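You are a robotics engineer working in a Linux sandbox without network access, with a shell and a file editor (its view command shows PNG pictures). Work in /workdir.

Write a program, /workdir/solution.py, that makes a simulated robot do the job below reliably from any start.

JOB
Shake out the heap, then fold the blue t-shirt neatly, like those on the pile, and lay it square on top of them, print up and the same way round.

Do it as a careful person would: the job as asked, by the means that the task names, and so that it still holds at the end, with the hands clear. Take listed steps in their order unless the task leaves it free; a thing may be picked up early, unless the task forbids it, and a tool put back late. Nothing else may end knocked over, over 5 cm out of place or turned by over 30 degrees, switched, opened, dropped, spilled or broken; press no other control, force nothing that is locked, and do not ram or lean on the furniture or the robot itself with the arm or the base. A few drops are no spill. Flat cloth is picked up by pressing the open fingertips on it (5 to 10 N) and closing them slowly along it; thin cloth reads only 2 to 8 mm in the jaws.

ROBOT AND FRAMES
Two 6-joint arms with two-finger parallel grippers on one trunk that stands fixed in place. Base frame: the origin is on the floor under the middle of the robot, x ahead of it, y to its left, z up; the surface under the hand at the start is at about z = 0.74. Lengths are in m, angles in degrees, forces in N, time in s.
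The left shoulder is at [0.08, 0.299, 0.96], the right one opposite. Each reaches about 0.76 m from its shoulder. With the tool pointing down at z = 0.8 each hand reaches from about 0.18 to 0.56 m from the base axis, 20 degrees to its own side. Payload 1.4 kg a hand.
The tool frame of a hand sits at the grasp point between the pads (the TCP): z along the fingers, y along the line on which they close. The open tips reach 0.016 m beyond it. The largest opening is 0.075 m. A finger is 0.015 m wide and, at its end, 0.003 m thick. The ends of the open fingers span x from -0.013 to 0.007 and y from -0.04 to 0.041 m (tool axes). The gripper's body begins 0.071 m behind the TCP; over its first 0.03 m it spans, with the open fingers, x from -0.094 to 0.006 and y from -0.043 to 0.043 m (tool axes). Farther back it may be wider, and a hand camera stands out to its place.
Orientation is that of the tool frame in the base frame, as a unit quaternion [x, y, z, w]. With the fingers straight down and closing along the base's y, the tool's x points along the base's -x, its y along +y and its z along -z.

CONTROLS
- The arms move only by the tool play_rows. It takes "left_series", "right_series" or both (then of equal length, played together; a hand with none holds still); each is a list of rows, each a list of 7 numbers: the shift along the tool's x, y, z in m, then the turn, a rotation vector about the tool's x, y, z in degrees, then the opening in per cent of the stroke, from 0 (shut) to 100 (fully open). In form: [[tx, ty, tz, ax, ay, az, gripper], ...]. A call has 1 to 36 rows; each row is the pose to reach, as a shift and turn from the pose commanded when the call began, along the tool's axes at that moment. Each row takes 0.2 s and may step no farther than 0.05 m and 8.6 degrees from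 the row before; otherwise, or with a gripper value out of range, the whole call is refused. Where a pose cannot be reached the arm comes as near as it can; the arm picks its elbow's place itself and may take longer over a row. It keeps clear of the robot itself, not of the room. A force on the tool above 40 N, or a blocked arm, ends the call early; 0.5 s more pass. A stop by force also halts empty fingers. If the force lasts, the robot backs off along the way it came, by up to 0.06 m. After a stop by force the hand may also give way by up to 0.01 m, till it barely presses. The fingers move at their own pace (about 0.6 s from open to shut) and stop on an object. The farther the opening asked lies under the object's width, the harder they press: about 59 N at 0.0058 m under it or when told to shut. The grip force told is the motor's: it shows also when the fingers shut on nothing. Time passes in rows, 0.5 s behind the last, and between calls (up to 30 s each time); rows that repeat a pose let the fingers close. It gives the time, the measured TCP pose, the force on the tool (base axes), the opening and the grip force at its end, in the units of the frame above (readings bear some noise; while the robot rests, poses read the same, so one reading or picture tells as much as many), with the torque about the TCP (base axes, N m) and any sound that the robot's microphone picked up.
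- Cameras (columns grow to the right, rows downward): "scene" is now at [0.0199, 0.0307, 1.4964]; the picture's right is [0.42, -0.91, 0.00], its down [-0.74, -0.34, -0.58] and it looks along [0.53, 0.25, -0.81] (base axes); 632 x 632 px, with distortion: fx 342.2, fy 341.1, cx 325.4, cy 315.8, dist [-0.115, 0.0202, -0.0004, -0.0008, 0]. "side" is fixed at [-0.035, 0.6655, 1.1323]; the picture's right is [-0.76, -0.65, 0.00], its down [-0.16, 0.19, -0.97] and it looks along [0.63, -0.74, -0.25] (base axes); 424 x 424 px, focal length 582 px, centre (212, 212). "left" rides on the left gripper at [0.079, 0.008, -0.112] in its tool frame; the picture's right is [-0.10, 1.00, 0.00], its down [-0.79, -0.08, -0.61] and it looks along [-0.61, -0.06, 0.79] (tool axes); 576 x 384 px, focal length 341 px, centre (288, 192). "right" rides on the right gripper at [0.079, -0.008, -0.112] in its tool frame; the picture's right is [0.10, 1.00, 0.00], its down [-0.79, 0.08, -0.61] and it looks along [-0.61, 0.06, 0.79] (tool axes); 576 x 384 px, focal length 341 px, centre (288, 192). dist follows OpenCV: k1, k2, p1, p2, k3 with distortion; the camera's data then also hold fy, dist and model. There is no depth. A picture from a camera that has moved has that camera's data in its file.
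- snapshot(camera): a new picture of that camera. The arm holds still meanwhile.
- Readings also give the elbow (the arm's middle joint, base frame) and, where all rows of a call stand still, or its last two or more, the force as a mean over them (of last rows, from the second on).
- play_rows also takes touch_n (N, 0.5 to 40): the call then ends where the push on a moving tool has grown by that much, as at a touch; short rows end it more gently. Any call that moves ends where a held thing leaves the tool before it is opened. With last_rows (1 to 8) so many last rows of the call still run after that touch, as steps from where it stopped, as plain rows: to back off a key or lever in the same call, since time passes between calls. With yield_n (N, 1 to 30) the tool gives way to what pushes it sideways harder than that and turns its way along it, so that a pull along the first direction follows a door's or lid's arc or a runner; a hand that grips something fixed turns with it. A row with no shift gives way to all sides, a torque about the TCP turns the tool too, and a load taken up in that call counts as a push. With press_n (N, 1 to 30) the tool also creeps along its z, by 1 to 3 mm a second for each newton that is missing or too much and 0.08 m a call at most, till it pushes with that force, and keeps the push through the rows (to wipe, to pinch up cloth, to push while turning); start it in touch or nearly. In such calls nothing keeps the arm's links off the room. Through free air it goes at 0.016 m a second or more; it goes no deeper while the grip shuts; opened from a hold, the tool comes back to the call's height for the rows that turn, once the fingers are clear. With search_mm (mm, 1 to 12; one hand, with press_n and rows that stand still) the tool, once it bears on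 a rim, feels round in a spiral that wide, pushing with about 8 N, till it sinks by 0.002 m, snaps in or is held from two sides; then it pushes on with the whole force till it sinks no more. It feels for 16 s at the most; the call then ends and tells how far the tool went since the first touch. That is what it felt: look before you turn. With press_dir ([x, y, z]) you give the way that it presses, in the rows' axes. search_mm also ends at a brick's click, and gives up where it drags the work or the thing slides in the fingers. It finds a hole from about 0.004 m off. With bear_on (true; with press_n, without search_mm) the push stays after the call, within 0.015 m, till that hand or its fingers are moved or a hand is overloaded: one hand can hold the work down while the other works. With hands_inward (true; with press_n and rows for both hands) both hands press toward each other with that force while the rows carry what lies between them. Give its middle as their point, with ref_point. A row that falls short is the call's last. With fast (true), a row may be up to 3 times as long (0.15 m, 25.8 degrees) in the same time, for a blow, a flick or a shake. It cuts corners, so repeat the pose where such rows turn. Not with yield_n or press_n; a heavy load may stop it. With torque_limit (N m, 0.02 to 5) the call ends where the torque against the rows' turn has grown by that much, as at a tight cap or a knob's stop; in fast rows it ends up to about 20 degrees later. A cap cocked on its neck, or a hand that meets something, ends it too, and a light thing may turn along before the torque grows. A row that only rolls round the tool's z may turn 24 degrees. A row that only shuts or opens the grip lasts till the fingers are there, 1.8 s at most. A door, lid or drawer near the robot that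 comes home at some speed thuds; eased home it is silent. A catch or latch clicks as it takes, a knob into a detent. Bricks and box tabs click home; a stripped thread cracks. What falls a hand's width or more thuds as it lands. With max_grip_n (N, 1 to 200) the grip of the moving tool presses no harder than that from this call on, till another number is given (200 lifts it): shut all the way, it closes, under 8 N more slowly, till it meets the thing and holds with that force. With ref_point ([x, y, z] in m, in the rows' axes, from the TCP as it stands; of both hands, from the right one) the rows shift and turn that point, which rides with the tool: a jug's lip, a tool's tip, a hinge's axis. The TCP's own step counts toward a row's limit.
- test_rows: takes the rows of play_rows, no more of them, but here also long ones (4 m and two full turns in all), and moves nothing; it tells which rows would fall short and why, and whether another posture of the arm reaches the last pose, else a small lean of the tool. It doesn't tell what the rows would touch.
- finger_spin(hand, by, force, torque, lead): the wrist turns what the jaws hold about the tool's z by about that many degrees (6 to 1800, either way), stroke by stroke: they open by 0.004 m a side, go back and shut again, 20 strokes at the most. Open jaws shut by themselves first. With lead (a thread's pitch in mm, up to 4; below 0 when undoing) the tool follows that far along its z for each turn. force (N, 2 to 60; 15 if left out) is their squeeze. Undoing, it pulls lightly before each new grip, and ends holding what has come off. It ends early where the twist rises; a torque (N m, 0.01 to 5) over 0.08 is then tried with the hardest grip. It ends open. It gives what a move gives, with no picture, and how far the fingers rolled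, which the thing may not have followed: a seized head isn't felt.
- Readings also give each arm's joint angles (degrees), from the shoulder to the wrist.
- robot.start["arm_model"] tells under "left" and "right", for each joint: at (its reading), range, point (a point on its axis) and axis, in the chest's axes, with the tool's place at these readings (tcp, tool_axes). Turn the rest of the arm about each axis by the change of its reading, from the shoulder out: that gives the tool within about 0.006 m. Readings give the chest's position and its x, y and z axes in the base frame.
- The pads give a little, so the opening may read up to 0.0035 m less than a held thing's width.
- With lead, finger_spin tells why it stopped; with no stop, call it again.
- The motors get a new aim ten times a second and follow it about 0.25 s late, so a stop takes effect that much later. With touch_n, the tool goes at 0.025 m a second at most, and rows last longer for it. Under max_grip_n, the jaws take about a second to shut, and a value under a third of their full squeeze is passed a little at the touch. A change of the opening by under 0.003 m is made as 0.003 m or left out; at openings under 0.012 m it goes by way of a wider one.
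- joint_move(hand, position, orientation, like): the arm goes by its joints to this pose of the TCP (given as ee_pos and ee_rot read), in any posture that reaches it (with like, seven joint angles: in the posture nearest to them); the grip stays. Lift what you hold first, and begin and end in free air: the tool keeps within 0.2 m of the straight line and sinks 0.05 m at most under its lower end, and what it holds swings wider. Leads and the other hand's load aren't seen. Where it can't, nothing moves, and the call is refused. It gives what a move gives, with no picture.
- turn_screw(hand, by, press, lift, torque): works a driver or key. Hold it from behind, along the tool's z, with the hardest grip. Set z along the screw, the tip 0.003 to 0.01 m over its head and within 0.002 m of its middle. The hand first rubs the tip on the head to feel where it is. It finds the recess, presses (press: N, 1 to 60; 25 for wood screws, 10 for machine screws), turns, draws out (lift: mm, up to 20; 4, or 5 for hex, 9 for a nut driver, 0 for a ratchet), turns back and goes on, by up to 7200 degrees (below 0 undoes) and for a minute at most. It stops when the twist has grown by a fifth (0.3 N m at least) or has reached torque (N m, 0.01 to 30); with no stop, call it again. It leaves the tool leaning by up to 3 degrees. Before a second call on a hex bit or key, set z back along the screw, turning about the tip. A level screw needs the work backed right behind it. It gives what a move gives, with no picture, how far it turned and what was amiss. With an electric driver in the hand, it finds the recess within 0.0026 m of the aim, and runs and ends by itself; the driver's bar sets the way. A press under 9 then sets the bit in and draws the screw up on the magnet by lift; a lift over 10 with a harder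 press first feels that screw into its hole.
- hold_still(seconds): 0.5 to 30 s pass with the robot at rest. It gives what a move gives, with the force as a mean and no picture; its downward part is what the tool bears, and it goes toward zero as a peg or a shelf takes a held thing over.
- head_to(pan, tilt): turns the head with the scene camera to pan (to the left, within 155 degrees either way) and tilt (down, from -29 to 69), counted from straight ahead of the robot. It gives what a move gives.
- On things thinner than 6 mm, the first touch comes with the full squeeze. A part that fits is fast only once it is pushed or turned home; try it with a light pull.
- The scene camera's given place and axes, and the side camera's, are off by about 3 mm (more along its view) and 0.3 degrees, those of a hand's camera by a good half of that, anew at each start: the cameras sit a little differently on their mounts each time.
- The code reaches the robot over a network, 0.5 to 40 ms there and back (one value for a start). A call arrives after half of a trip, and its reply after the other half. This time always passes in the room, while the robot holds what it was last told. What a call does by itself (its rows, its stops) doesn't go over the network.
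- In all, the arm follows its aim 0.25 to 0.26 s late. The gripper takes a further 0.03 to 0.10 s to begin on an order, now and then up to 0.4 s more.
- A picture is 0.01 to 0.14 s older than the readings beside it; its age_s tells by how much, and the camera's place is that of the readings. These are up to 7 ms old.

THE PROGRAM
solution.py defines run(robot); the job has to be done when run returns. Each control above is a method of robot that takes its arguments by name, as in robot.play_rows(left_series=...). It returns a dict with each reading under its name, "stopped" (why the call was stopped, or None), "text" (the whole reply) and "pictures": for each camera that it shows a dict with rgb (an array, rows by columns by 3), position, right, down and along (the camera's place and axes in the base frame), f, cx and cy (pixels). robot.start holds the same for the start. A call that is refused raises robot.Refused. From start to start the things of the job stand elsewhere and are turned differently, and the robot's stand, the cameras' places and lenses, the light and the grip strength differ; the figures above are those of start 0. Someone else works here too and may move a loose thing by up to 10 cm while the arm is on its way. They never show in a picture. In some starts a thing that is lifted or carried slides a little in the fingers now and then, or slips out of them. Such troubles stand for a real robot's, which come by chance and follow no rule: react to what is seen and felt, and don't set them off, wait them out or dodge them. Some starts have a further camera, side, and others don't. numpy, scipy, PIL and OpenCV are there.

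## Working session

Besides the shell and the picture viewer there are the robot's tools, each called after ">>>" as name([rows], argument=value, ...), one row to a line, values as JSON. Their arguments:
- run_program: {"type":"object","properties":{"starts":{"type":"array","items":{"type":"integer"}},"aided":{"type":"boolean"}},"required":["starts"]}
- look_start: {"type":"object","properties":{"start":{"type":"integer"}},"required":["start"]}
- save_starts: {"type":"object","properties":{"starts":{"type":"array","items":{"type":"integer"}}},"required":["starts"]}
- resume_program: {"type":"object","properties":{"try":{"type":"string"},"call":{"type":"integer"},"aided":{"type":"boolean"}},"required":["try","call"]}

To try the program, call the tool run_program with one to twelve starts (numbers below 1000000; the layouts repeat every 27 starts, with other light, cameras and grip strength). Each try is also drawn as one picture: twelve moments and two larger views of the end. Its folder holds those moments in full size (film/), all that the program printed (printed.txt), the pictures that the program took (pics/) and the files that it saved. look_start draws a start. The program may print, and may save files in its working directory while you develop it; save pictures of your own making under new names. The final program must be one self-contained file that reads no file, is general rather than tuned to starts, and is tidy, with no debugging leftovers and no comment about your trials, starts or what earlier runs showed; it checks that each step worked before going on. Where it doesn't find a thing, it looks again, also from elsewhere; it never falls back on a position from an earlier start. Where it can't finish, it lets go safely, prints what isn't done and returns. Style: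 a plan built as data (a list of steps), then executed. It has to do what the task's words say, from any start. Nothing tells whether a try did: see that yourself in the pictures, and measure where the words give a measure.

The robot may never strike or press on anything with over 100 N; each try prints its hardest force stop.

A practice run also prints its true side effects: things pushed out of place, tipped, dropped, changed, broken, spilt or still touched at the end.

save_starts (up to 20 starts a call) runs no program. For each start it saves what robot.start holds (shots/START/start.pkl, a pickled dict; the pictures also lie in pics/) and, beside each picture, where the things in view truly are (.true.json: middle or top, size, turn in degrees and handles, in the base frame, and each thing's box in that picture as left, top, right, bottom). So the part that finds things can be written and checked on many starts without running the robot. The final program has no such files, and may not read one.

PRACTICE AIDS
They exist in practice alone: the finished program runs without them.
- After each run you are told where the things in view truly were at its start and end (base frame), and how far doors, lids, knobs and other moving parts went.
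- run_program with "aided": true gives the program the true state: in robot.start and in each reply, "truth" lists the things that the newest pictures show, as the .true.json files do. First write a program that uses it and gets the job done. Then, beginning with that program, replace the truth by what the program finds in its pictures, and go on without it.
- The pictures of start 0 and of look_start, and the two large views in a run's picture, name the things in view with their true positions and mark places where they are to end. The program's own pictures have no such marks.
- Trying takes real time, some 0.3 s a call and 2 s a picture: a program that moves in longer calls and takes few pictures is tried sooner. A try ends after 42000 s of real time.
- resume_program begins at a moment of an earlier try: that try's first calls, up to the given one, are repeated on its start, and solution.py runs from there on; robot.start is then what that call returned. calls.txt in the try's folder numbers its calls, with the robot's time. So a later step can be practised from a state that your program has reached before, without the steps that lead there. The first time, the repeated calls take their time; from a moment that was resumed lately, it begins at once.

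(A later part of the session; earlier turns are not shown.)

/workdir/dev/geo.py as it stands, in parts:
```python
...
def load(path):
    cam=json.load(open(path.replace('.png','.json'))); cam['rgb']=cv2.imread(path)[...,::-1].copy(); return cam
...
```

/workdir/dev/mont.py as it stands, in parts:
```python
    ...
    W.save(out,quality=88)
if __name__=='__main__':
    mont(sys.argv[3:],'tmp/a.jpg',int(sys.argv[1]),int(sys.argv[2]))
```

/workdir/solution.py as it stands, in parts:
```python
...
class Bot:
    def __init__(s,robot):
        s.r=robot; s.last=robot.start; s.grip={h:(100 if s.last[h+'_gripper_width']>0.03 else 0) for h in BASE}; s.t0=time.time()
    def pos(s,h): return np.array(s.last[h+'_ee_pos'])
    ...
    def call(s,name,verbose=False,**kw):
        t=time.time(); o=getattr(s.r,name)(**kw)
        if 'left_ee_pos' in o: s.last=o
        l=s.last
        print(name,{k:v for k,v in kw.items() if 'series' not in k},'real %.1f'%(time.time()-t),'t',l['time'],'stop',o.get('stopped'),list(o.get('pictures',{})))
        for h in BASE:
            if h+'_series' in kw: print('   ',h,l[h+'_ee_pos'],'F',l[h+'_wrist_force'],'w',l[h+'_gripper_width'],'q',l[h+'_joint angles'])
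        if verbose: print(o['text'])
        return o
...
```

View /workdir/tmp/a.jpg

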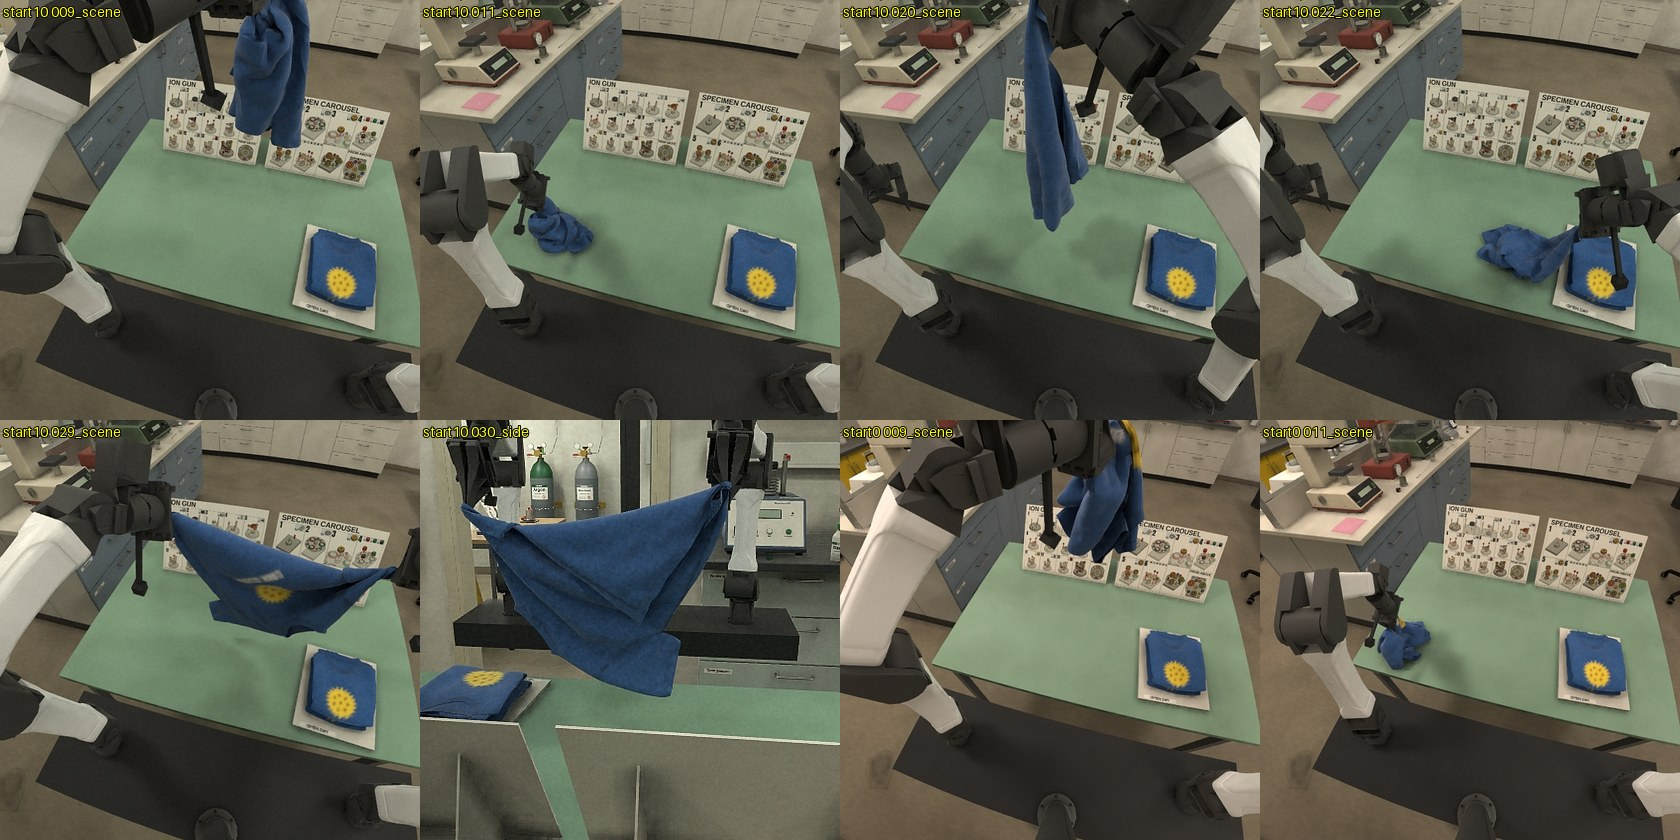

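```bash
cd /workdir; cat > dev/p0_head.py <<'EOF'
import math

import cv2
import numpy as np
from scipy import ndimage
from scipy.spatial.transform import Rotation

TABLE = 0.74
HANDS = ("left", "right")
EOF
cat > dev/p1_arm.py <<'EOF'


# ---------------------------------------------------------------- arm geometry
# A pose is (x, y, z, yaw, tilt): the jaws close along a level line, and the fingers lean by tilt
# from straight down toward the heading yaw.

SHOULDER = {"left": np.array([0.06, 0.3, 0.96]), "right": np.array([0.06, -0.3, 0.96])}
UPPER_ARM, FOREARM, FOREARM_BEND = 0.264, math.hypot(0.245, 0.06), math.atan2(0.06, 0.245)
JOINT_LOW = np.array([-140, -80, 6, -84, 8, -112])
JOINT_HIGH = np.array([140, 112, 168, 84, 172, 112])


def heading(v):
    return math.degrees(math.atan2(v[1], v[0]))


def unit(angle):
    return np.array([math.cos(math.radians(angle)), math.sin(math.radians(angle))])


def wrap(angle, period=360):
    return (angle + period / 2) % period - period / 2


def tool_axes(yaw, tilt):
    (cy, sy), (ct, st) = unit(yaw), unit(tilt)
    return np.array([[-cy * ct, -sy, cy * st], [-sy * ct, cy, sy * st], [-st, 0.0, -ct]])


def solve_arm(hand, pose):
    """Joint angles, spare reach, and the shoulder, elbow and two wrist points for a pose."""
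    axes = tool_axes(pose[3], pose[4])
    x, z = axes[:, 0], axes[:, 2]
    wrist = np.asarray(pose[:3]) - 0.1663 * z - 0.044 * x - SHOULDER[hand]
    swing = math.atan2(wrist[1], wrist[0])
    out, up = np.array([math.cos(swing), math.sin(swing), 0.0]), np.array([0.0, 0.0, 1.0])
    aside = math.asin(max(-1.0, min(1.0, z[1] * out[0] - z[0] * out[1])))
    pitch = math.atan2(-z[2], z @ out)
    r, h = wrist @ out - 0.02 - 0.074 * math.cos(pitch), wrist[2] + 0.074 * math.sin(pitch)
    spare = UPPER_ARM + FOREARM - math.hypot(r, h)
    d = min(max(math.hypot(r, h), 0.02), UPPER_ARM + FOREARM - 1e-6)
    upper = math.atan2(h, r) + math.acos((UPPER_ARM**2 + d * d - FOREARM**2) / (2 * UPPER_ARM * d))
    fore = upper - math.acos((d * d - UPPER_ARM**2 - FOREARM**2) / (2 * UPPER_ARM * FOREARM)) - FOREARM_BEND
    level = -out * math.sin(pitch) - up * math.cos(pitch)
    roll = math.atan2(-axes[:, 1] @ level, x @ level)
    joints = np.degrees([swing, math.pi / 2 - upper, upper - fore, pitch + fore, math.pi / 2 + aside, roll])
    elbow = out * (0.02 + UPPER_ARM * math.cos(upper)) + up * UPPER_ARM * math.sin(upper)
    return joints, spare, SHOULDER[hand] + np.array([out * 0.02, elbow, out * (r + 0.02) + up * h, wrist])


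def reachable(hand, pose, margin=0.004):
    joints, spare, _ = solve_arm(hand, pose)
    return spare > margin and bool(np.all(joints > JOINT_LOW) and np.all(joints < JOINT_HIGH))


def steepest_tilt(height):
    """How far a hand may lean at this height above a surface before its camera meets it."""
    drop = (0.03 - height) / math.hypot(0.112, 0.079)
    return 130.0 if drop <= -0.95 else math.degrees(math.acos(drop)) - 35.2


def lean_to_reach(hand, pose, floor=TABLE):
    """The pose with the nearest tilt at which the arm reaches it, or None."""
    limit = steepest_tilt(pose[2] - floor)
    start = min(pose[4], limit)
    for change in sorted(range(-130, 131, 2), key=abs):
        leaned = np.array([*pose[:4], start + change])
        if -25 <= leaned[4] <= limit and reachable(hand, leaned):
            return leaned
    return None


def facing(hand, point, z, tilt=10.0):
    """A pose over a point with the hand facing away from its shoulder."""
    return np.array([point[0], point[1], z, heading(np.asarray(point[:2]) - SHOULDER[hand][:2]), tilt])


def arm_spheres(hand, pose):
    """Centres and radii of spheres that cover an arm in a pose."""
    links = solve_arm(hand, pose)[2]
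    t = np.linspace(0, 1, 5)[:, None]
    tool = np.array([[0, 0, 0], [-0.02, 0, -0.04], [-0.044, 0, -0.085], [-0.044, 0, -0.125], [0.079, 0, -0.112]])
    centres = np.vstack([links[0] + t * (links[1] - links[0]), links[1] + t * (links[2] - links[1]), links[3:],
                         np.asarray(pose[:3]) + tool @ tool_axes(pose[3], pose[4]).T])
    return centres, np.array([0.04] * 4 + [0.05] * 2 + [0.04] * 3 + [0.05, 0.05, 0.025, 0.04, 0.06, 0.05, 0.025])


def arm_gap(left_pose, right_pose):
    (a, ra), (b, rb) = arm_spheres("left", left_pose), arm_spheres("right", right_pose)
    return float((np.linalg.norm(a[:, None] - b, axis=2) - ra[:, None] - rb).min())


# ---------------------------------------------------------------- moving

class Trouble(Exception):
    """A step did not work out."""


class Arms:
    """Plays paths of poses and keeps track of what each hand was last told."""

    def __init__(self, robot):
        self.robot, self.reading = robot, robot.start
        self.pose, self.frame = {}, {}
        self.opening = {hand: 100.0 if self.width(hand) > 0.03 else 0.0 for hand in HANDS}
        for hand in HANDS:
            self.adopt_reading(hand)

    def position(self, hand):
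        return np.array(self.reading[hand + "_ee_pos"])

    def width(self, hand):
        return self.reading[hand + "_gripper_width"]

    def force(self, hand):
        return np.array(self.reading[hand + "_wrist_force"])

    def adopt_reading(self, hand):
        axes = Rotation.from_quat(self.reading[hand + "_ee_rot"]).as_matrix()
        yaw = heading([axes[1, 1], -axes[0, 1]])
        tilt = heading([-axes[2, 2], axes[:2, 2] @ unit(yaw)])
        self.pose[hand] = np.array([*self.position(hand), yaw, tilt])
        self.frame[hand] = (self.position(hand), axes)

    def rows_through(self, paths, step, turn):
        """Poses and openings, row by row, along waypoints (pose, opening); a None keeps what was."""
        now = {hand: np.append(self.pose[hand], self.opening[hand]) for hand in paths}
        rows = []
        for k in range(max(len(path) for path in paths.values())):
            goal = {hand: state.copy() for hand, state in now.items()}
            for hand, path in paths.items():
                pose, opening = path[k] if k < len(path) else (None, None)
                if pose is not None:
                    goal[hand][:5] = self.checked(hand, pose)
                if opening is not None:
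                    goal[hand][5] = opening
            count = self.rows_needed(now, goal, step, turn)
            start = now
            for i in range(1, count + 1):
                row = {hand: start[hand] + (goal[hand] - start[hand]) * i / count for hand in paths}
                for hand in paths:
                    row[hand][:5] = self.checked(hand, row[hand][:5])
                parts = self.rows_needed(now, row, step * 1.02, turn * 1.02)
                rows += [{hand: now[hand] + (row[hand] - now[hand]) * j / parts for hand in paths}
                         for j in range(1, parts + 1)]
                now = row
        return rows

    @staticmethod
    def rows_needed(a, b, step, turn):
        return max(1, *(math.ceil(max(np.linalg.norm(b[hand][:3] - a[hand][:3]) / step,
                                      np.linalg.norm(b[hand][3:5] - a[hand][3:5]) / turn) - 1e-6) for hand in a))

    @staticmethod
    def checked(hand, pose):
        """The pose, leaned and if need be drawn toward the shoulder till it is in reach."""
        pose = np.array(pose, float)
        for _ in range(60):
            leaned = lean_to_reach(hand, pose)
            if leaned is not None:
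                return leaned
            away = pose[:2] - SHOULDER[hand][:2]
            pose[:2] += 0.004 * away / np.linalg.norm(away) * (-1 if np.linalg.norm(away) > 0.3 else 1)
        raise Trouble(f"the {hand} hand cannot reach its place")

    def play(self, speed=0.24, **paths):
        """Moves the named hands together through their waypoints."""
        fast = speed > 0.245
        rows = self.rows_through(paths, speed * 0.2, min(24.0, 8.0 * speed / 0.24) if fast else 8.0)
        for first in range(0, len(rows), 36):
            chunk, series = rows[first:first + 36], {}
            for hand in paths:
                origin, axes = self.frame[hand]
                series[hand + "_series"] = [
                    [*map(float, (row[hand][:3] - origin) @ axes),
                     *map(float, Rotation.from_matrix(axes.T @ tool_axes(*row[hand][3:5])).as_rotvec(degrees=True)),
                     float(np.clip(row[hand][5], 0, 100))] for row in chunk]
            self.reading = self.robot.play_rows(**series, **({"fast": True} if fast else {}))
            for hand in paths:
                last = chunk[-1][hand]
                self.pose[hand], self.opening[hand] = last[:5].copy(), last[5]
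                self.frame[hand] = (last[:3].copy(), tool_axes(*last[3:5]))
            log_move(self, paths, chunk)  # DEV
            if self.reading["stopped"]:
                for hand in paths:
                    self.adopt_reading(hand)
                raise Trouble(self.reading["stopped"])

    def shifted(self, hand, dx=0.0, dy=0.0, dz=0.0):
        return self.pose[hand] + [dx, dy, dz, 0, 0]
EOF
cat > dev/d_log.py <<'EOF'


import time, pickle, json, traceback
np.set_printoptions(precision=3, suppress=True, linewidth=200)
LOG = {"t0": time.time(), "n": 0, "moves": [], "looks": []}
def log(*a):
    with open("log.txt", "a") as f: print(*a, file=f)
class Counting:
    def __init__(s, r): s._r = r; s.start = r.start; s.Refused = r.Refused
    def __getattr__(s, name):
        def f(**kw):
            o = getattr(s._r, name)(**kw); LOG["n"] += 1; LOG["last"] = o; return o
        return f
def log_move(arms, paths, chunk):
    r = arms.reading
    s = f"  #{LOG['n']} t={r['time']} real={time.time()-LOG['t0']:.0f} rows={len(chunk)} stop={r['stopped']}"
    gap = min(arm_gap(row.get('left', arms.pose['left']), row.get('right', arms.pose['right'])) for row in chunk)
    s += f" gap={gap:.3f}"
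    for h in paths:
        s += f"\n      {h[0]} cmd={arms.pose[h]} err={(arms.position(h)-arms.pose[h][:3])*1000} F={arms.force(h)} w={arms.width(h)}"
    extra = [l for l in r['text'].split('\n') if not l.startswith(('left', 'right', 'time', 'chest', 'head'))]
    if extra: s += f"\n      TEXT {extra}"
    log(s)
    LOG["moves"].append(dict(n=LOG['n'], rows=chunk, r={k: v for k, v in r.items() if k not in ('pictures', 'text', 'arm_model')}))
    pickle.dump(LOG["moves"], open("moves.pkl", "wb"))
def log_look(reply, tag=""):
    t = [t for t in reply.get("truth", []) if t["name"] == "blue t-shirt"]
    LOG["truth"] = t[0] if t else None
    log(f"  #{LOG['n']} LOOK {tag}", *( [t[0]["own_corners"], "neck", t[0]["neck"], "open", t[0]["lies_open"], "top", t[0]["top_z"]] if t else []))
    LOG["looks"].append(dict(n=LOG['n'], tag=tag, truth=reply.get("truth"), r={k: v for k, v in reply.items() if k not in ('pictures', 'text', 'arm_model', 'truth')}))
    pickle.dump(LOG["looks"], open("looks.pkl", "wb"))
EOF
cat > dev/e3.py <<'EOF'

def project(cam, P):
    P=np.asarray(P,float); d=P-np.asarray(cam['position'])
    z=d@np.asarray(cam['along']); x=d@np.asarray(cam['right'])/z; y=d@np.asarray(cam['down'])/z
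    if cam.get('dist') is not None:
        k1,k2,p1,p2,k3=cam['dist']; r2=x*x+y*y; r2=np.minimum(r2,4)
        s=1+k1*r2+k2*r2**2+k3*r2**3
        x,y=x*s+2*p1*x*y+p2*(r2+2*x*x), y*s+p1*(r2+2*y*y)+2*p2*x*y
    return np.stack([cam['f']*x+cam['cx'],cam.get('fy',cam['f'])*y+cam['cy']],-1)
def isblue(im):
    im=im.astype(float)
    return ((im[...,2]>im[...,1]*1.12)&(im[...,2]>im[...,0]*1.3)&(im[...,2]>20))|((im[...,0]>2*im[...,2])&(im[...,1]>1.6*im[...,2])&(im[...,0]>90))
def blue_points(cam):
    xs=np.arange(0.19,0.8,0.002); ys=np.arange(-0.15,0.58,0.002)
    X,Y=np.meshgrid(xs,ys,indexing='ij')
    uv=project(cam,np.stack([X,Y,np.full_like(X,0.745)],-1)).astype(np.float32)
    m=isblue(cv2.remap(cam['rgb'],uv[...,0],uv[...,1],cv2.INTER_LINEAR)).astype(np.uint8)
    m=cv2.morphologyEx(m,cv2.MORPH_OPEN,np.ones((3,3)))
    n,lab,st,_=cv2.connectedComponentsWithStats(m); k=1+np.argmax(st[1:,4])
    return np.stack([X[lab==k],Y[lab==k]],-1)
PARK={'left':np.array([0.17,0.55,0.98,60,5]),'right':np.array([0.17,-0.55,0.98,-60,5])}
def look(A,tag='',cam='scene'):
    o=A.robot.snapshot(camera=cam); A.reading={**A.reading,**o}; log_look(o,tag); return o['pictures'][cam]
def pinch(A,pts,opening=50,depth=0.012):
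    goal={h:A.checked(h,facing(h,p,TABLE+0.017)) for h,p in pts.items()}
    up=lambda h,dz:goal[h]+[0,0,dz,0,0]
    A.play(speed=0.4,**{h:[(up(h,0.12),opening)] for h in pts})
    A.play(**{h:[(up(h,0.06),None),(up(h,0.03),None),(up(h,0.005),None),(up(h,-depth),None),(None,None)] for h in pts})
    A.play(**{h:[(None,0)] for h in pts})
def release(A,hands):
    A.play(**{h:[(A.shifted(h,dz=0.002),40),(A.shifted(h,dz=0.004),60),(A.shifted(h,dz=0.01),60),(A.shifted(h,dz=0.1),60)] for h in hands})
def lay_line(A,end_y):
    top=facing('left',(0.42,0.1),1.36,80); a=facing('left',(0.42,-0.04),1.33,80)
    A.play(speed=0.45,left=[(A.shifted('left',dz=0.12),None),(top,None)])
    A.play(speed=0.7,left=[(top+[0,0,-0.1,0,0],None),(top,None),(top+[0,0,-0.1,0,0],None),(top,None),(None,None)])
    A.play(left=[(a,None),(facing('left',(0.42,end_y),0.79,20),None)])
def tip_of(P,d,band=0.025):
    s=P@d; far=P[np.argmax(s)]; near=P[np.linalg.norm(P-far,axis=1)<band+0.005]
    return near.mean(0)
def sag(A,cam):
    l,r=A.position('left'),A.position('right'); dz=np.arange(-0.05,0.25,0.003)
    uv=project(cam,(l+r)/2-dz[:,None]*[0,0,1]).astype(np.float32)
    m=isblue(cv2.remap(cam['rgb'],uv[None,:,0],uv[None,:,1],cv2.INTER_LINEAR))[0]
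    return dz[np.argmax(m)]
def hold_pose(d,x=0.5,z=1.22,yc=0.1,tilt=70):
    return dict(left=np.array([x,yc+d/2,z,0,tilt]),right=np.array([x,yc-d/2,z,15,tilt]))
def two_hand(A,d):
    P=hold_pose(d)
    A.play(speed=0.35,**{h:[(A.shifted(h,dz=0.1),None),(P[h],None)] for h in HANDS})
    for k in range(4):
        cam=look(A,'held'); s=sag(A,cam); dm=np.linalg.norm(A.position('left')-A.position('right'))
        log('   d',round(dm,3),'sag',round(s,3))
        if k==3 or s<0.012: break
        d+=float(np.clip(np.hypot(dm,2*s)-dm,0.012,0.12)); P=hold_pose(d)
        A.play(**{h:[(P[h],None)] for h in HANDS})
    A.play(speed=0.7,**{h:[(P[h]+[0,0,-0.08,0,0],None),(P[h],None)]*2+[(None,None)] for h in HANDS})
    look(A,'held')
    if 'side' in A.robot.start['pictures']: look(A,'held','side')
    yc=max(0.14,d/2-0.1)
    a=hold_pose(d,0.70,1.2,yc,80); e=hold_pose(d,0.29,0.775,yc,10)
    m=hold_pose(d,0.36,0.82,yc,20)
    A.play(**{h:[(a[h],None),(m[h],None),(e[h],None)] for h in HANDS})
    release(A,HANDS)
    A.play(speed=0.5,**{h:[(PARK[h],None)] for h in HANDS})
    return look(A,'laid')
def main(robot):
    A=Arms(robot)
    A.play(speed=0.4,**{h:[(A.shifted(h,dz=max(0,0.98-A.pose[h][2])),None),(PARK[h],None)] for h in HANDS})
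    robot.head_to(pan=15,tilt=52)
    P=blue_points(look(A,'heap'))
    pinch(A,{'left':tip_of(P,unit(180),0.03)})
    lay_line(A,0.46); release(A,['left']); A.play(speed=0.5,left=[(PARK['left'],None)])
    P=blue_points(look(A,'line1'))
    pinch(A,{'left':tip_of(P,unit(-90))})
    lay_line(A,0.5)
    P=blue_points(look(A,'line2'))
    pinch(A,{'right':tip_of(P,unit(-90))})
    d=np.linalg.norm(A.position('left')-A.position('right'))
    P=blue_points(two_hand(A,d-0.01))
    # third grip: the far tip and one of the two near corners
    far=tip_of(P,unit(0)); L=tip_of(P,unit(115)); R=tip_of(P,unit(-115))
    log('far',far,'L',L,'R',R)
    if np.linalg.norm(far-L)>np.linalg.norm(far-R): pts={'left':L,'right':far}
    else: pts={'left':far,'right':R}
    pinch(A,pts)
    d=np.linalg.norm(A.position('left')-A.position('right'))
    two_hand(A,d-0.01)
def run(robot):
    try: main(Counting(robot))
    except Exception: log(traceback.format_exc())
EOF
cat > dev/mock.py <<'EOF'
"""Kinematic stand-in: checks row limits, returns stored pictures."""
import sys,pickle,glob,json,os,numpy as np,cv2
from scipy.spatial.transform import Rotation as Rot
class Mock:
    class Refused(Exception): pass
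    def __init__(s,start,pics):
        s.start=pickle.load(open(f'/workdir/shots/{start}/start.pkl','rb')); s.r={k:v for k,v in s.start.items() if k!='pictures'}; s.pics=pics; s.i=0
    def play_rows(s,fast=False,**kw):
        n=0
        for h in ('left','right'):
            rows=kw.get(h+'_series')
            if not rows: continue
            assert 1<=len(rows)<=36; n=len(rows); prev=np.zeros(7); k=3 if fast else 1
            for r in rows:
                r=np.array(r); assert np.linalg.norm(r[:3]-prev[:3])<=0.05*k,(r,prev)
                a=np.degrees((Rot.from_rotvec(prev[3:6],degrees=True).inv()*Rot.from_rotvec(r[3:6],degrees=True)).magnitude()); assert a<=8.6*k,(a,r,prev); prev=r
            R=Rot.from_quat(s.r[h+'_ee_rot']); s.r[h+'_ee_pos']=list(np.array(s.r[h+'_ee_pos'])+R.apply(r[:3])); s.r[h+'_ee_rot']=list((R*Rot.from_rotvec(r[3:6],degrees=True)).as_quat())
            s.r[h+'_gripper_width']=max(0.003,r[6]*0.00075)
        s.r['time']=round(s.r['time']+0.2*n+0.6,1)
        return dict(s.r,pictures={})
    def head_to(s,**kw): return dict(s.r,pictures={})
    def hold_still(s,**kw): return dict(s.r,pictures={})
    def snapshot(s,camera):
        p=s.pics[min(s.i,len(s.pics)-1)]; s.i+=1
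        cam=json.load(open(p.replace('.png','.json'))); cam={k:(np.array(v) if isinstance(v,list) else v) for k,v in cam.items()}; cam['rgb']=cv2.imread(p)[...,::-1].copy()
        return dict(s.r,pictures={camera:cam})
if __name__=='__main__':
    pics=[os.path.abspath(p) for p in sys.argv[2:]]; src=open('/workdir/solution.py').read()
    os.makedirs('/workdir/tmp/mock',exist_ok=True); os.chdir('/workdir/tmp/mock')
    if os.path.exists('log.txt'): os.remove('log.txt')
    g={}; exec(compile(src,'/workdir/solution.py','exec'),g); g['run'](Mock(int(sys.argv[1]),pics))
EOF
cat dev/p0_head.py dev/d_log.py dev/p1_arm.py dev/e3.py > solution.py; python3 dev/mock.py 10 runs/003_start10/pics/003_scene.png; cut -c1-110 tmp/mock/log.txt | head -70;  tail -5 tmp/mock/log.txt
```

```text
  #1 t=2.0 real=0 rows=7 stop=None gap=0.516
      l cmd=[ 0.17  0.55  0.98 60.    5.  ] err=[0. 0. 0.] F=[0.1 0.3 0. ] w=0.075
      r cmd=[  0.17  -0.55   0.98 -60.     5.  ] err=[-0. -0.  0.] F=[ 0.2 -0.2 -0.1] w=0.075
  #3 LOOK heap
  #4 t=3.6 real=0 rows=5 stop=None gap=0.538
      l cmd=[ 0.373  0.298  0.877 -0.427 10.   ] err=[ 0. -0.  0.] F=[0.1 0.3 0. ] w=0.0375
  #5 t=5.4 real=0 rows=6 stop=None gap=0.538
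      l cmd=[ 0.373  0.298  0.745 -0.427 10.   ] err=[ 0. -0.  0.] F=[0.1 0.3 0. ] w=0.0375
  #6 t=6.2 real=0 rows=1 stop=None gap=0.538
      l cmd=[ 0.373  0.298  0.745 -0.427 10.   ] err=[ 0. -0.  0.] F=[0.1 0.3 0. ] w=0.003
  #7 t=8.4 real=0 rows=8 stop=None gap=0.474
      l cmd=[  0.42    0.1     1.36  -29.055  80.   ] err=[ 0. -0.  0.] F=[0.1 0.3 0. ] w=0.003
  #8 t=10.0 real=0 rows=5 stop=None gap=0.449
      l cmd=[  0.42    0.1     1.36  -29.055  80.   ] err=[ 0. -0.  0.] F=[0.1 0.3 0. ] w=0.003
  #9 t=14.4 real=0 rows=19 stop=None gap=0.372
      l cmd=[ 0.42   0.46   0.79  23.962 20.   ] err=[0. 0. 0.] F=[0.1 0.3 0. ] w=0.003
  #10 t=16.0 real=0 rows=5 stop=None gap=0.546
      l cmd=[ 0.42   0.46   0.89  23.962 20.   ] err=[0. 0. 0.] F=[0.1 0.3 0. ] w=0.045
  #11 t=17.2 real=0 rows=3 stop=None gap=0.550
      l cmd=[ 0.17  0.55  0.98 60.    5.  ] err=[-0. -0.  0.] F=[0.1 0.3 0. ] w=0.045
  #12 LOOK line1
  #13 t=19.0 real=0 rows=6 stop=None gap=0.536
      l cmd=[ 0.461  0.25   0.877 -7.125 10.   ] err=[ 0. -0.  0.] F=[0.1 0.3 0. ] w=0.0375
  #14 t=20.8 real=0 rows=6 stop=None gap=0.534
      l cmd=[ 0.461  0.25   0.745 -7.125 10.   ] err=[ 0. -0.  0.] F=[0.1 0.3 0. ] w=0.0375
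  #15 t=21.6 real=0 rows=1 stop=None gap=0.534
      l cmd=[ 0.461  0.25   0.745 -7.125 10.   ] err=[ 0. -0.  0.] F=[0.1 0.3 0. ] w=0.003
  #16 t=23.8 real=0 rows=8 stop=None gap=0.474
      l cmd=[  0.42    0.1     1.36  -29.055  80.   ] err=[ 0. -0.  0.] F=[0.1 0.3 0. ] w=0.003
  #17 t=25.4 real=0 rows=5 stop=None gap=0.449
      l cmd=[  0.42    0.1     1.36  -29.055  80.   ] err=[ 0. -0.  0.] F=[0.1 0.3 0. ] w=0.003
  #18 t=29.8 real=0 rows=19 stop=None gap=0.372
      l cmd=[ 0.42   0.5    0.79  29.055 20.   ] err=[0. 0. 0.] F=[0.1 0.3 0. ] w=0.003
  #19 LOOK line2
  #20 t=32.6 real=0 rows=11 stop=None gap=0.166
      r cmd=[ 0.461  0.25   0.877 53.924 52.   ] err=[-0. -0.  0.] F=[ 0.2 -0.2 -0.1] w=0.0375
  #21 t=34.4 real=0 rows=6 stop=None gap=0.164
      r cmd=[ 0.454  0.24   0.745 53.924 44.29 ] err=[-0. -0.  0.] F=[ 0.2 -0.2 -0.1] w=0.0375
  #22 t=35.2 real=0 rows=1 stop=None gap=0.172
      r cmd=[ 0.454  0.24   0.745 53.924 44.29 ] err=[-0. -0.  0.] F=[ 0.2 -0.2 -0.1] w=0.003
  #23 t=37.6 real=0 rows=9 stop=None gap=0.153
      l cmd=[ 0.5    0.228  1.22   0.    70.   ] err=[0. 0. 0.] F=[0.1 0.3 0. ] w=0.003
      r cmd=[ 0.5   -0.028  1.22  15.    70.   ] err=[-0. -0.  0.] F=[ 0.2 -0.2 -0.1] w=0.003
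  #24 LOOK held
   d 0.256 sag -0.05
  #25 t=39.2 real=0 rows=5 stop=None gap=0.153
      l cmd=[ 0.5    0.228  1.22   0.    70.   ] err=[0. 0. 0.] F=[0.1 0.3 0. ] w=0.003
      r cmd=[ 0.5   -0.028  1.22  15.    70.   ] err=[-0. -0.  0.] F=[ 0.2 -0.2 -0.1] w=0.003
  #26 LOOK held
  #27 LOOK held
  #28 t=43.4 real=1 rows=18 stop=None gap=0.128
      l cmd=[ 0.29   0.268  0.775  0.    10.   ] err=[ 0. -0.  0.] F=[0.1 0.3 0. ] w=0.003
      r cmd=[ 0.29   0.012  0.775 15.    10.   ] err=[-0.  0.  0.] F=[ 0.2 -0.2 -0.1] w=0.003
  #29 t=45.0 real=1 rows=5 stop=None gap=0.128
      l cmd=[ 0.29   0.268  0.875  0.    10.   ] err=[ 0. -0.  0.] F=[0.1 0.3 0. ] w=0.045
      r cmd=[ 0.29   0.012  0.875 15.    10.   ] err=[-0. -0.  0.] F=[ 0.2 -0.2 -0.1] w=0.045
  #30 t=46.8 real=1 rows=6 stop=None gap=0.280
      l cmd=[ 0.17  0.55  0.98 60.    5.  ] err=[-0. -0.  0.] F=[0.1 0.3 0. ] w=0.045
      r cmd=[  0.17  -0.55   0.98 -60.     5.  ] err=[ 0. -0.  0.] F=[ 0.2 -0.2 -0.1] w=0.045
  #31 LOOK laid
far [0.56  0.341] L [0.446 0.407] R [0.378 0.284]
  #32 t=49.6 real=1 rows=11 stop=None gap=0.032
      l cmd=[ 0.56   0.341  0.877  4.694 10.   ] err=[0. 0. 0.] F=[0.1 0.3 0. ] w=0.0375
      r cmd=[ 0.378  0.284  0.877 61.447 48.   ] err=[-0.  0.  0.] F=[ 0.2 -0.2 -0.1] w=0.0375
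  #33 t=51.4 real=1 rows=6 stop=None gap=0.038
      l cmd=[ 0.56   0.341  0.745  4.694 10.   ] err=[0. 0. 0.] F=[0.1 0.3 0. ] w=0.0375
      r cmd=[ 0.378  0.284  0.745 61.447 44.   ] err=[-0.  0.  0.] F=[ 0.2 -0.2 -0.1] w=0.0375
  #34 t=52.2 real=1 rows=1 stop=None gap=0.038
      l cmd=[ 0.56   0.341  0.745  4.694 10.   ] err=[0. 0. 0.] F=[0.1 0.3 0. ] w=0.003
      r cmd=[ 0.378  0.284  0.745 61.447 44.   ] err=[-0.  0.  0.] F=[ 0.2 -0.2 -0.1] w=0.003
      r cmd=[ 0.29   0.049  0.875 15.    10.   ] err=[-0. -0.  0.] F=[ 0.2 -0.2 -0.1] w=0.045
  #42 t=64.4 real=1 rows=7 stop=None gap=0.195
      l cmd=[ 0.17  0.55  0.98 60.    5.  ] err=[-0. -0.  0.] F=[0.1 0.3 0. ] w=0.045
      r cmd=[  0.17  -0.55   0.98 -60.     5.  ] err=[ 0. -0. -0.] F=[ 0.2 -0.2 -0.1] w=0.045
  #43 LOOK laid
```

>>> run_program(starts=[0,1,3,4,7,9,10,12,14,17,19,24], aided=true)

```text
start 0: the program ran to its end; ended at 76 s after 53 calls; force stops 0; side effects: none; picture: runs/005_start0/film.png
truly, at the start (base frame, m): blue t-shirt middle [0.52, 0.261, 0.775], its own corners (two of the hem, then the upper outer ends) [[0.525, 0.341, 0.742], [0.543, 0.266, 0.741], [0.422, 0.244, 0.741], [0.593, 0.322, 0.743]], the middle of its top edge [0.467, 0.17, 0.741], 17% lying open; folded blue t-shirt middle [0.491, -0.302, 0.783], turned -86.0 degrees; folded blue t-shirt middle [0.485, -0.297, 0.762], turned -89.0 degrees
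truly, at the end (base frame, m): blue t-shirt middle [0.422, 0.157, 0.745], its own corners (two of the hem, then the upper outer ends) [[0.651, 0.336, 0.742], [0.664, 0.007, 0.744], [0.311, -0.111, 0.759], [0.301, 0.39, 0.757]], the middle of its top edge [0.376, 0.156, 0.746], 78% lying open; folded blue t-shirt middle [0.491, -0.302, 0.783], turned -86.0 degrees; folded blue t-shirt middle [0.485, -0.297, 0.762], turned -89.0 degrees; shirt board middle [0.481, -0.301, 0.746], turned -87.0 degrees

start 1: the program ran to its end; ended at 71 s after 49 calls; force stops 0; side effects: none; picture: runs/005_start1/film.png
truly, at the start (base frame, m): blue t-shirt middle [0.448, 0.26, 0.777], its own corners (two of the hem, then the upper outer ends) [[0.38, 0.248, 0.742], [0.425, 0.277, 0.742], [0.559, 0.27, 0.741], [0.434, 0.197, 0.745]], the middle of its top edge [0.482, 0.253, 0.797], 16% lying open; folded blue t-shirt middle [0.435, -0.306, 0.783], turned -104.0 degrees; folded blue t-shirt middle [0.431, -0.3, 0.762], turned -107.0 degrees; shirt board middle [0.426, -0.303, 0.746], turned -105.0 degrees
truly, at the end (base frame, m): blue t-shirt middle [0.393, 0.178, 0.748], its own corners (two of the hem, then the upper outer ends) [[0.3, -0.099, 0.746], [0.508, -0.034, 0.742], [0.457, 0.34, 0.741], [0.458, 0.24, 0.776]], the middle of its top edge [0.279, 0.38, 0.746], 61% lying open; folded blue t-shirt middle [0.435, -0.306, 0.783], turned -104.0 degrees; folded blue t-shirt middle [0.431, -0.3, 0.762], turned -107.0 degrees; shirt board middle [0.426, -0.303, 0.746], turned -105.0 degrees

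start 3: the program ran to its end; ended at 72 s after 53 calls; force stops 0; side effects: none; picture: runs/005_start3/film.png
truly, at the start (base frame, m): blue t-shirt middle [0.498, 0.26, 0.777], its own corners (two of the hem, then the upper outer ends) [[0.43, 0.248, 0.742], [0.475, 0.278, 0.742], [0.609, 0.27, 0.741], [0.484, 0.197, 0.745]], the middle of its top edge [0.532, 0.253, 0.797], 16% lying open; folded blue t-shirt middle [0.489, -0.269, 0.783], turned -79.0 degrees; folded blue t-shirt middle [0.482, -0.264, 0.762], turned -81.0 degrees; shirt board middle [0.478, -0.269, 0.746], turned -80.0 degrees
truly, at the end (base frame, m): blue t-shirt middle [0.429, 0.185, 0.746], its own corners (two of the hem, then the upper outer ends) [[0.562, -0.061, 0.742], [0.331, -0.062, 0.748], [0.368, 0.314, 0.746], [0.653, 0.288, 0.749]], the middle of its top edge [0.409, 0.396, 0.742], 81% lying open

start 4: the program ran to its end; ended at 76 s after 53 calls; force stops 0; side effects: none; picture: runs/005_start4/film.png
truly, at the start (base frame, m): blue t-shirt middle [0.47, 0.261, 0.775], its own corners (two of the hem, then the upper outer ends) [[0.475, 0.341, 0.742], [0.493, 0.266, 0.741], [0.372, 0.244, 0.741], [0.543, 0.322, 0.743]], the middle of its top edge [0.417, 0.17, 0.741], 17% lying open; folded blue t-shirt middle [0.392, -0.326, 0.783], turned -91.0 degrees; folded blue t-shirt middle [0.386, -0.32, 0.762], turned -93.0 degrees; shirt board middle [0.381, -0.324, 0.746], turned -92.0 degrees
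truly, at the end (base frame, m): blue t-shirt middle [0.379, 0.163, 0.752], its own corners (two of the hem, then the upper outer ends) [[0.453, -0.053, 0.743], [0.377, -0.078, 0.742], [0.415, 0.161, 0.761], [0.501, 0.321, 0.751]], the middle of its top edge [0.283, 0.351, 0.772], 52% lying open; folded blue t-shirt middle [0.392, -0.326, 0.783], turned -91.0 degrees; folded blue t-shirt middle [0.386, -0.32, 0.762], turned -93.0 degrees; shirt board middle [0.381, -0.324, 0.746], turned -92.0 degrees

start 7: the program ran to its end; ended at 70 s after 49 calls; force stops 0; side effects: none; picture: runs/005_start7/film.png
truly, at the start (base frame, m): blue t-shirt middle [0.52, 0.311, 0.775], its own corners (two of the hem, then the upper outer ends) [[0.525, 0.392, 0.742], [0.543, 0.316, 0.741], [0.422, 0.294, 0.741], [0.593, 0.372, 0.743]], the middle of its top edge [0.467, 0.22, 0.741], 17% lying open; folded blue t-shirt middle [0.476, -0.274, 0.783], turned -79.0 degrees; folded blue t-shirt middle [0.469, -0.27, 0.762], turned -82.0 degrees; shirt board middle [0.465, -0.275, 0.746], turned -80.0 degrees
truly, at the end (base frame, m): blue t-shirt middle [0.401, 0.178, 0.752], its own corners (two of the hem, then the upper outer ends) [[0.498, -0.045, 0.742], [0.324, -0.065, 0.744], [0.471, 0.29, 0.776], [0.47, 0.298, 0.741]], the middle of its top edge [0.329, 0.338, 0.747], 54% lying open; folded blue t-shirt middle [0.476, -0.274, 0.783], turned -79.0 degrees

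start 9: the program ran to its end; ended at 72 s after 49 calls; force stops 0; side effects: none; picture: runs/005_start9/film.png
truly, at the start (base frame, m): blue t-shirt middle [0.472, 0.28, 0.777], its own corners (two of the hem, then the upper outer ends) [[0.54, 0.292, 0.742], [0.495, 0.262, 0.742], [0.361, 0.27, 0.741], [0.486, 0.343, 0.745]], the middle of its top edge [0.438, 0.287, 0.797], 17% lying open; folded blue t-shirt middle [0.409, -0.284, 0.783], turned -98.0 degrees; folded blue t-shirt middle [0.403, -0.278, 0.762], turned -101.0 degrees; shirt board middle [0.398, -0.282, 0.746], turned -100.0 degrees
truly, at the end (base frame, m): blue t-shirt middle [0.386, 0.443, 0.758], its own corners (two of the hem, then the upper outer ends) [[0.365, 0.486, 0.743], [0.504, 0.394, 0.742], [0.417, 0.421, 0.783], [0.42, 0.34, 0.741]], the middle of its top edge [0.201, 0.422, 0.797], 27% lying open; folded blue t-shirt middle [0.409, -0.284, 0.783], turned -98.0 degrees; folded blue t-shirt middle [0.403, -0.278, 0.762], turned -101.0 degrees; shirt board middle [0.398, -0.282, 0.746], turned -100.0 degrees

start 10: the program ran to its end; ended at 39 s after 21 calls; force stops 1, the hardest at 40 N; side effects: open day tee is still touched; picture: runs/005_start10/film.png
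truly, at the start (base frame, m): blue t-shirt middle [0.448, 0.31, 0.777], its own corners (two of the hem, then the upper outer ends) [[0.38, 0.298, 0.742], [0.425, 0.328, 0.742], [0.559, 0.32, 0.741], [0.434, 0.247, 0.745]], the middle of its top edge [0.482, 0.303, 0.797], 16% lying open; folded blue t-shirt middle [0.401, -0.295, 0.783], turned -94.0 degrees; folded blue t-shirt middle [0.395, -0.288, 0.762], turned -97.0 degrees; shirt board middle [0.39, -0.292, 0.746], turned -95.0 degrees
truly, at the end (base frame, m): blue t-shirt middle [0.448, 0.4, 0.765], its own corners (two of the hem, then the upper outer ends) [[0.429, 0.437, 0.773], [0.426, 0.372, 0.743], [0.491, 0.292, 0.741], [0.459, 0.382, 0.744]], the middle of its top edge [0.42, 0.276, 0.743], 20% lying open; ion gun leaflet middle [0.894, 0.26, 0.873], turned -90.0 degrees

start 12: the program ran to its end; ended at 67 s after 49 calls; force stops 0; side effects: none; picture: runs/005_start12/film.png
truly, at the start (base frame, m): blue t-shirt middle [0.498, 0.26, 0.777], its own corners (two of the hem, then the upper outer ends) [[0.43, 0.248, 0.742], [0.475, 0.277, 0.742], [0.609, 0.27, 0.741], [0.484, 0.197, 0.745]], the middle of its top edge [0.532, 0.253, 0.797], 16% lying open; folded blue t-shirt middle [0.468, -0.272, 0.783], turned -76.0 degrees; folded blue t-shirt middle [0.461, -0.268, 0.762], turned -79.0 degrees; shirt board middle [0.458, -0.273, 0.746], turned -77.0 degrees
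truly, at the end (base frame, m): blue t-shirt middle [0.364, 0.174, 0.747], its own corners (two of the hem, then the upper outer ends) [[0.569, 0.049, 0.742], [0.308, -0.122, 0.754], [0.477, 0.19, 0.741], [0.438, 0.385, 0.742]], the middle of its top edge [0.262, 0.366, 0.744], 59% lying open; folded blue t-shirt middle [0.468, -0.272, 0.783], turned -76.0 degrees; folded blue t-shirt middle [0.461, -0.268, 0.762], turned -79.0 degrees; shirt board middle [0.458, -0.273, 0.746], turned -77.0 degrees

start 14: the program ran to its end; ended at 74 s after 55 calls; force stops 0; side effects: none; picture: runs/005_start14/film.png
truly, at the start (base frame, m): blue t-shirt middle [0.47, 0.311, 0.775], its own corners (two of the hem, then the upper outer ends) [[0.475, 0.392, 0.742], [0.493, 0.316, 0.741], [0.372, 0.294, 0.741], [0.543, 0.372, 0.743]], the middle of its top edge [0.417, 0.22, 0.741], 17% lying open; folded blue t-shirt middle [0.394, -0.287, 0.783], turned -90.0 degrees; folded blue t-shirt middle [0.388, -0.282, 0.762], turned -92.0 degrees; shirt board middle [0.383, -0.286, 0.746], turned -91.0 degrees
truly, at the end (base frame, m): blue t-shirt middle [0.396, 0.185, 0.751], its own corners (two of the hem, then the upper outer ends) [[0.359, -0.067, 0.742], [0.473, 0.008, 0.745], [0.553, 0.291, 0.741], [0.4, 0.227, 0.768]], the middle of its top edge [0.306, 0.316, 0.741], 55% lying open; folded blue t-shirt middle [0.394, -0.287, 0.783], turned -90.0 degrees; folded blue t-shirt middle [0.388, -0.282, 0.762], turned -92.0 degrees; shirt board middle [0.383, -0.286, 0.746], turned -91.0 degrees

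start 17: the program ran to its end; ended at 73 s after 49 calls; force stops 0; side effects: none; picture: runs/005_start17/film.png
truly, at the start (base frame, m): blue t-shirt middle [0.5, 0.278, 0.775], its own corners (two of the hem, then the upper outer ends) [[0.496, 0.198, 0.742], [0.477, 0.274, 0.741], [0.598, 0.295, 0.741], [0.427, 0.218, 0.743]], the middle of its top edge [0.553, 0.37, 0.741], 17% lying open; folded blue t-shirt middle [0.472, -0.29, 0.783], turned -78.0 degrees; folded blue t-shirt middle [0.465, -0.286, 0.762], turned -80.0 degrees; shirt board middle [0.462, -0.291, 0.746], turned -79.0 degrees
truly, at the end (base frame, m): blue t-shirt middle [0.402, 0.161, 0.749], its own corners (two of the hem, then the upper outer ends) [[0.414, 0.266, 0.759], [0.311, 0.356, 0.754], [0.636, 0.262, 0.746], [0.297, -0.076, 0.757]], the middle of its top edge [0.518, 0.02, 0.743], 60% lying open; folded blue t-shirt middle [0.472, -0.29, 0.783], turned -78.0 degrees

start 19: the program ran to its end; ended at 56 s after 31 calls; force stops 0; side effects: none; picture: runs/005_start19/film.png
truly, at the start (base frame, m): blue t-shirt middle [0.5, 0.279, 0.775], its own corners (two of the hem, then the upper outer ends) [[0.495, 0.198, 0.742], [0.477, 0.274, 0.741], [0.598, 0.296, 0.741], [0.427, 0.218, 0.743]], the middle of its top edge [0.553, 0.37, 0.741], 17% lying open; folded blue t-shirt middle [0.465, -0.294, 0.783], turned -89.0 degrees; folded blue t-shirt middle [0.459, -0.289, 0.762], turned -91.0 degrees; shirt board middle [0.455, -0.293, 0.746], turned -90.0 degrees
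truly, at the end (base frame, m): blue t-shirt middle [0.533, 0.368, 0.755], its own corners (two of the hem, then the upper outer ends) [[0.361, 0.285, 0.742], [0.348, 0.288, 0.745], [0.629, 0.393, 0.741], [0.626, 0.445, 0.743]], the middle of its top edge [0.698, 0.31, 0.754], 34% lying open; folded blue t-shirt middle [0.465, -0.294, 0.783], turned -89.0 degrees

start 24: the program ran to its end; ended at 69 s after 49 calls; force stops 0; side effects: none; picture: runs/005_start24/film.png
truly, at the start (base frame, m): blue t-shirt middle [0.45, 0.278, 0.775], its own corners (two of the hem, then the upper outer ends) [[0.446, 0.198, 0.742], [0.427, 0.274, 0.741], [0.548, 0.295, 0.741], [0.377, 0.218, 0.743]], the middle of its top edge [0.503, 0.37, 0.741], 17% lying open; folded blue t-shirt middle [0.45, -0.296, 0.783], turned -92.0 degrees; folded blue t-shirt middle [0.444, -0.29, 0.762], turned -94.0 degrees; shirt board middle [0.439, -0.294, 0.746], turned -93.0 degrees
truly, at the end (base frame, m): blue t-shirt middle [0.703, 0.139, 0.758], its own corners (two of the hem, then the upper outer ends) [[0.778, 0.255, 0.767], [0.765, 0.252, 0.742], [0.632, -0.07, 0.753], [0.657, 0.219, 0.741]], the middle of its top edge [0.738, -0.003, 0.742], 25% lying open; folded blue t-shirt middle [0.45, -0.296, 0.783], turned -92.0 degrees; folded blue t-shirt middle [0.444, -0.29, 0.762], turned -94.0 degrees; shirt board middle [0.439, -0.294, 0.746], turned -93.0 degrees
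```

```bash
cd /workdir; for d in runs/005*; do echo $d $(grep "real=" $d/log.txt | tail -1) $(tail -1 $d/log.txt | cut -c1-170); done; head -5 runs/005_start0/log.txt; ls runs/005_start0
```

```text
runs/005_start0 #52 t=76.0 real=1275 rows=5 stop=None gap=0.434 #53 LOOK laid [[0.651, 0.336, 0.742], [0.664, 0.007, 0.744], [0.311, -0.111, 0.759], [0.301, 0.39, 0.757]] neck [0.376, 0.156, 0.746] open 0.78 top 0.771
runs/005_start1 #48 t=70.5 real=1200 rows=5 stop=None gap=0.436 #49 LOOK laid [[0.3, -0.099, 0.746], [0.508, -0.034, 0.742], [0.457, 0.34, 0.741], [0.458, 0.24, 0.776]] neck [0.279, 0.38, 0.746] open 0.61 top 0.779
runs/005_start10 #21 t=38.7 real=657 rows=6 stop=stopped in row 6 (right hand): the force on the tool passed its limit at 40 N (the readings are from after the stop); the commanded pose is now the measured one gap=0.163
runs/005_start12 #48 t=66.8 real=1038 rows=5 stop=None gap=0.425 #49 LOOK laid [[0.569, 0.049, 0.742], [0.308, -0.122, 0.754], [0.477, 0.19, 0.741], [0.438, 0.385, 0.742]] neck [0.262, 0.366, 0.744] open 0.59 top 0.766
runs/005_start14 #54 t=73.7 real=1293 rows=6 stop=None gap=0.400 #55 LOOK laid [[0.359, -0.067, 0.742], [0.473, 0.008, 0.745], [0.553, 0.291, 0.741], [0.4, 0.227, 0.768]] neck [0.306, 0.316, 0.741] open 0.55 top 0.784
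runs/005_start17 #48 t=73.3 real=1236 rows=6 stop=None gap=0.408 #49 LOOK laid [[0.414, 0.266, 0.759], [0.311, 0.356, 0.754], [0.636, 0.262, 0.746], [0.297, -0.076, 0.757]] neck [0.518, 0.02, 0.743] open 0.6 top 0.793
runs/005_start19 #30 t=55.9 real=1035 rows=6 stop=None gap=0.403
runs/005_start24 #48 t=69.2 real=1217 rows=6 stop=None gap=0.407 #49 LOOK laid [[0.778, 0.255, 0.767], [0.765, 0.252, 0.742], [0.632, -0.07, 0.753], [0.657, 0.219, 0.741]] neck [0.738, -0.003, 0.742] open 0.25 top 0.803
runs/005_start3 #52 t=71.5 real=1194 rows=6 stop=None gap=0.393 #53 LOOK laid [[0.562, -0.061, 0.742], [0.331, -0.062, 0.748], [0.368, 0.314, 0.746], [0.653, 0.288, 0.749]] neck [0.409, 0.396, 0.742] open 0.81 top 0.779
runs/005_start4 #52 t=75.7 real=1311 rows=6 stop=None gap=0.410 #53 LOOK laid [[0.453, -0.053, 0.743], [0.377, -0.078, 0.742], [0.415, 0.161, 0.761], [0.501, 0.321, 0.751]] neck [0.283, 0.351, 0.772] open 0.52 top 0.786
runs/005_start7 #48 t=69.6 real=1205 rows=6 stop=None gap=0.390 #49 LOOK laid [[0.498, -0.045, 0.742], [0.324, -0.065, 0.744], [0.471, 0.29, 0.776], [0.47, 0.298, 0.741]] neck [0.329, 0.338, 0.747] open 0.54 top 0.788
runs/005_start9 #48 t=72.4 real=1200 rows=5 stop=None gap=0.448 #49 LOOK laid [[0.365, 0.486, 0.743], [0.504, 0.394, 0.742], [0.417, 0.421, 0.783], [0.42, 0.34, 0.741]] neck [0.201, 0.422, 0.797] open 0.27 top 0.814
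  #1 t=2.4 real=2 rows=9 stop=None gap=0.127
      l cmd=[ 0.17  0.55  0.98 60.    5.  ] err=[-3.5 -7.7 -3.6] F=[-1.9 -4.5 -3.1] w=0.075
      r cmd=[  0.17  -0.55   0.98 -60.     5.  ] err=[ 0.6  6.3 -4.8] F=[-1.3  0.4 -3.1] w=0.075
  #3 LOOK heap [[0.525, 0.341, 0.742], [0.543, 0.266, 0.741], [0.422, 0.244, 0.741], [0.593, 0.322, 0.743]] neck [0.467, 0.17, 0.741] open 0.17 top 0.868
  #4 t=5.3 real=6 rows=6 stop=None gap=0.528
calls.txt
film
film.png
log.txt
looks.pkl
moves.pkl
pics
printed.txt
solution.py
```

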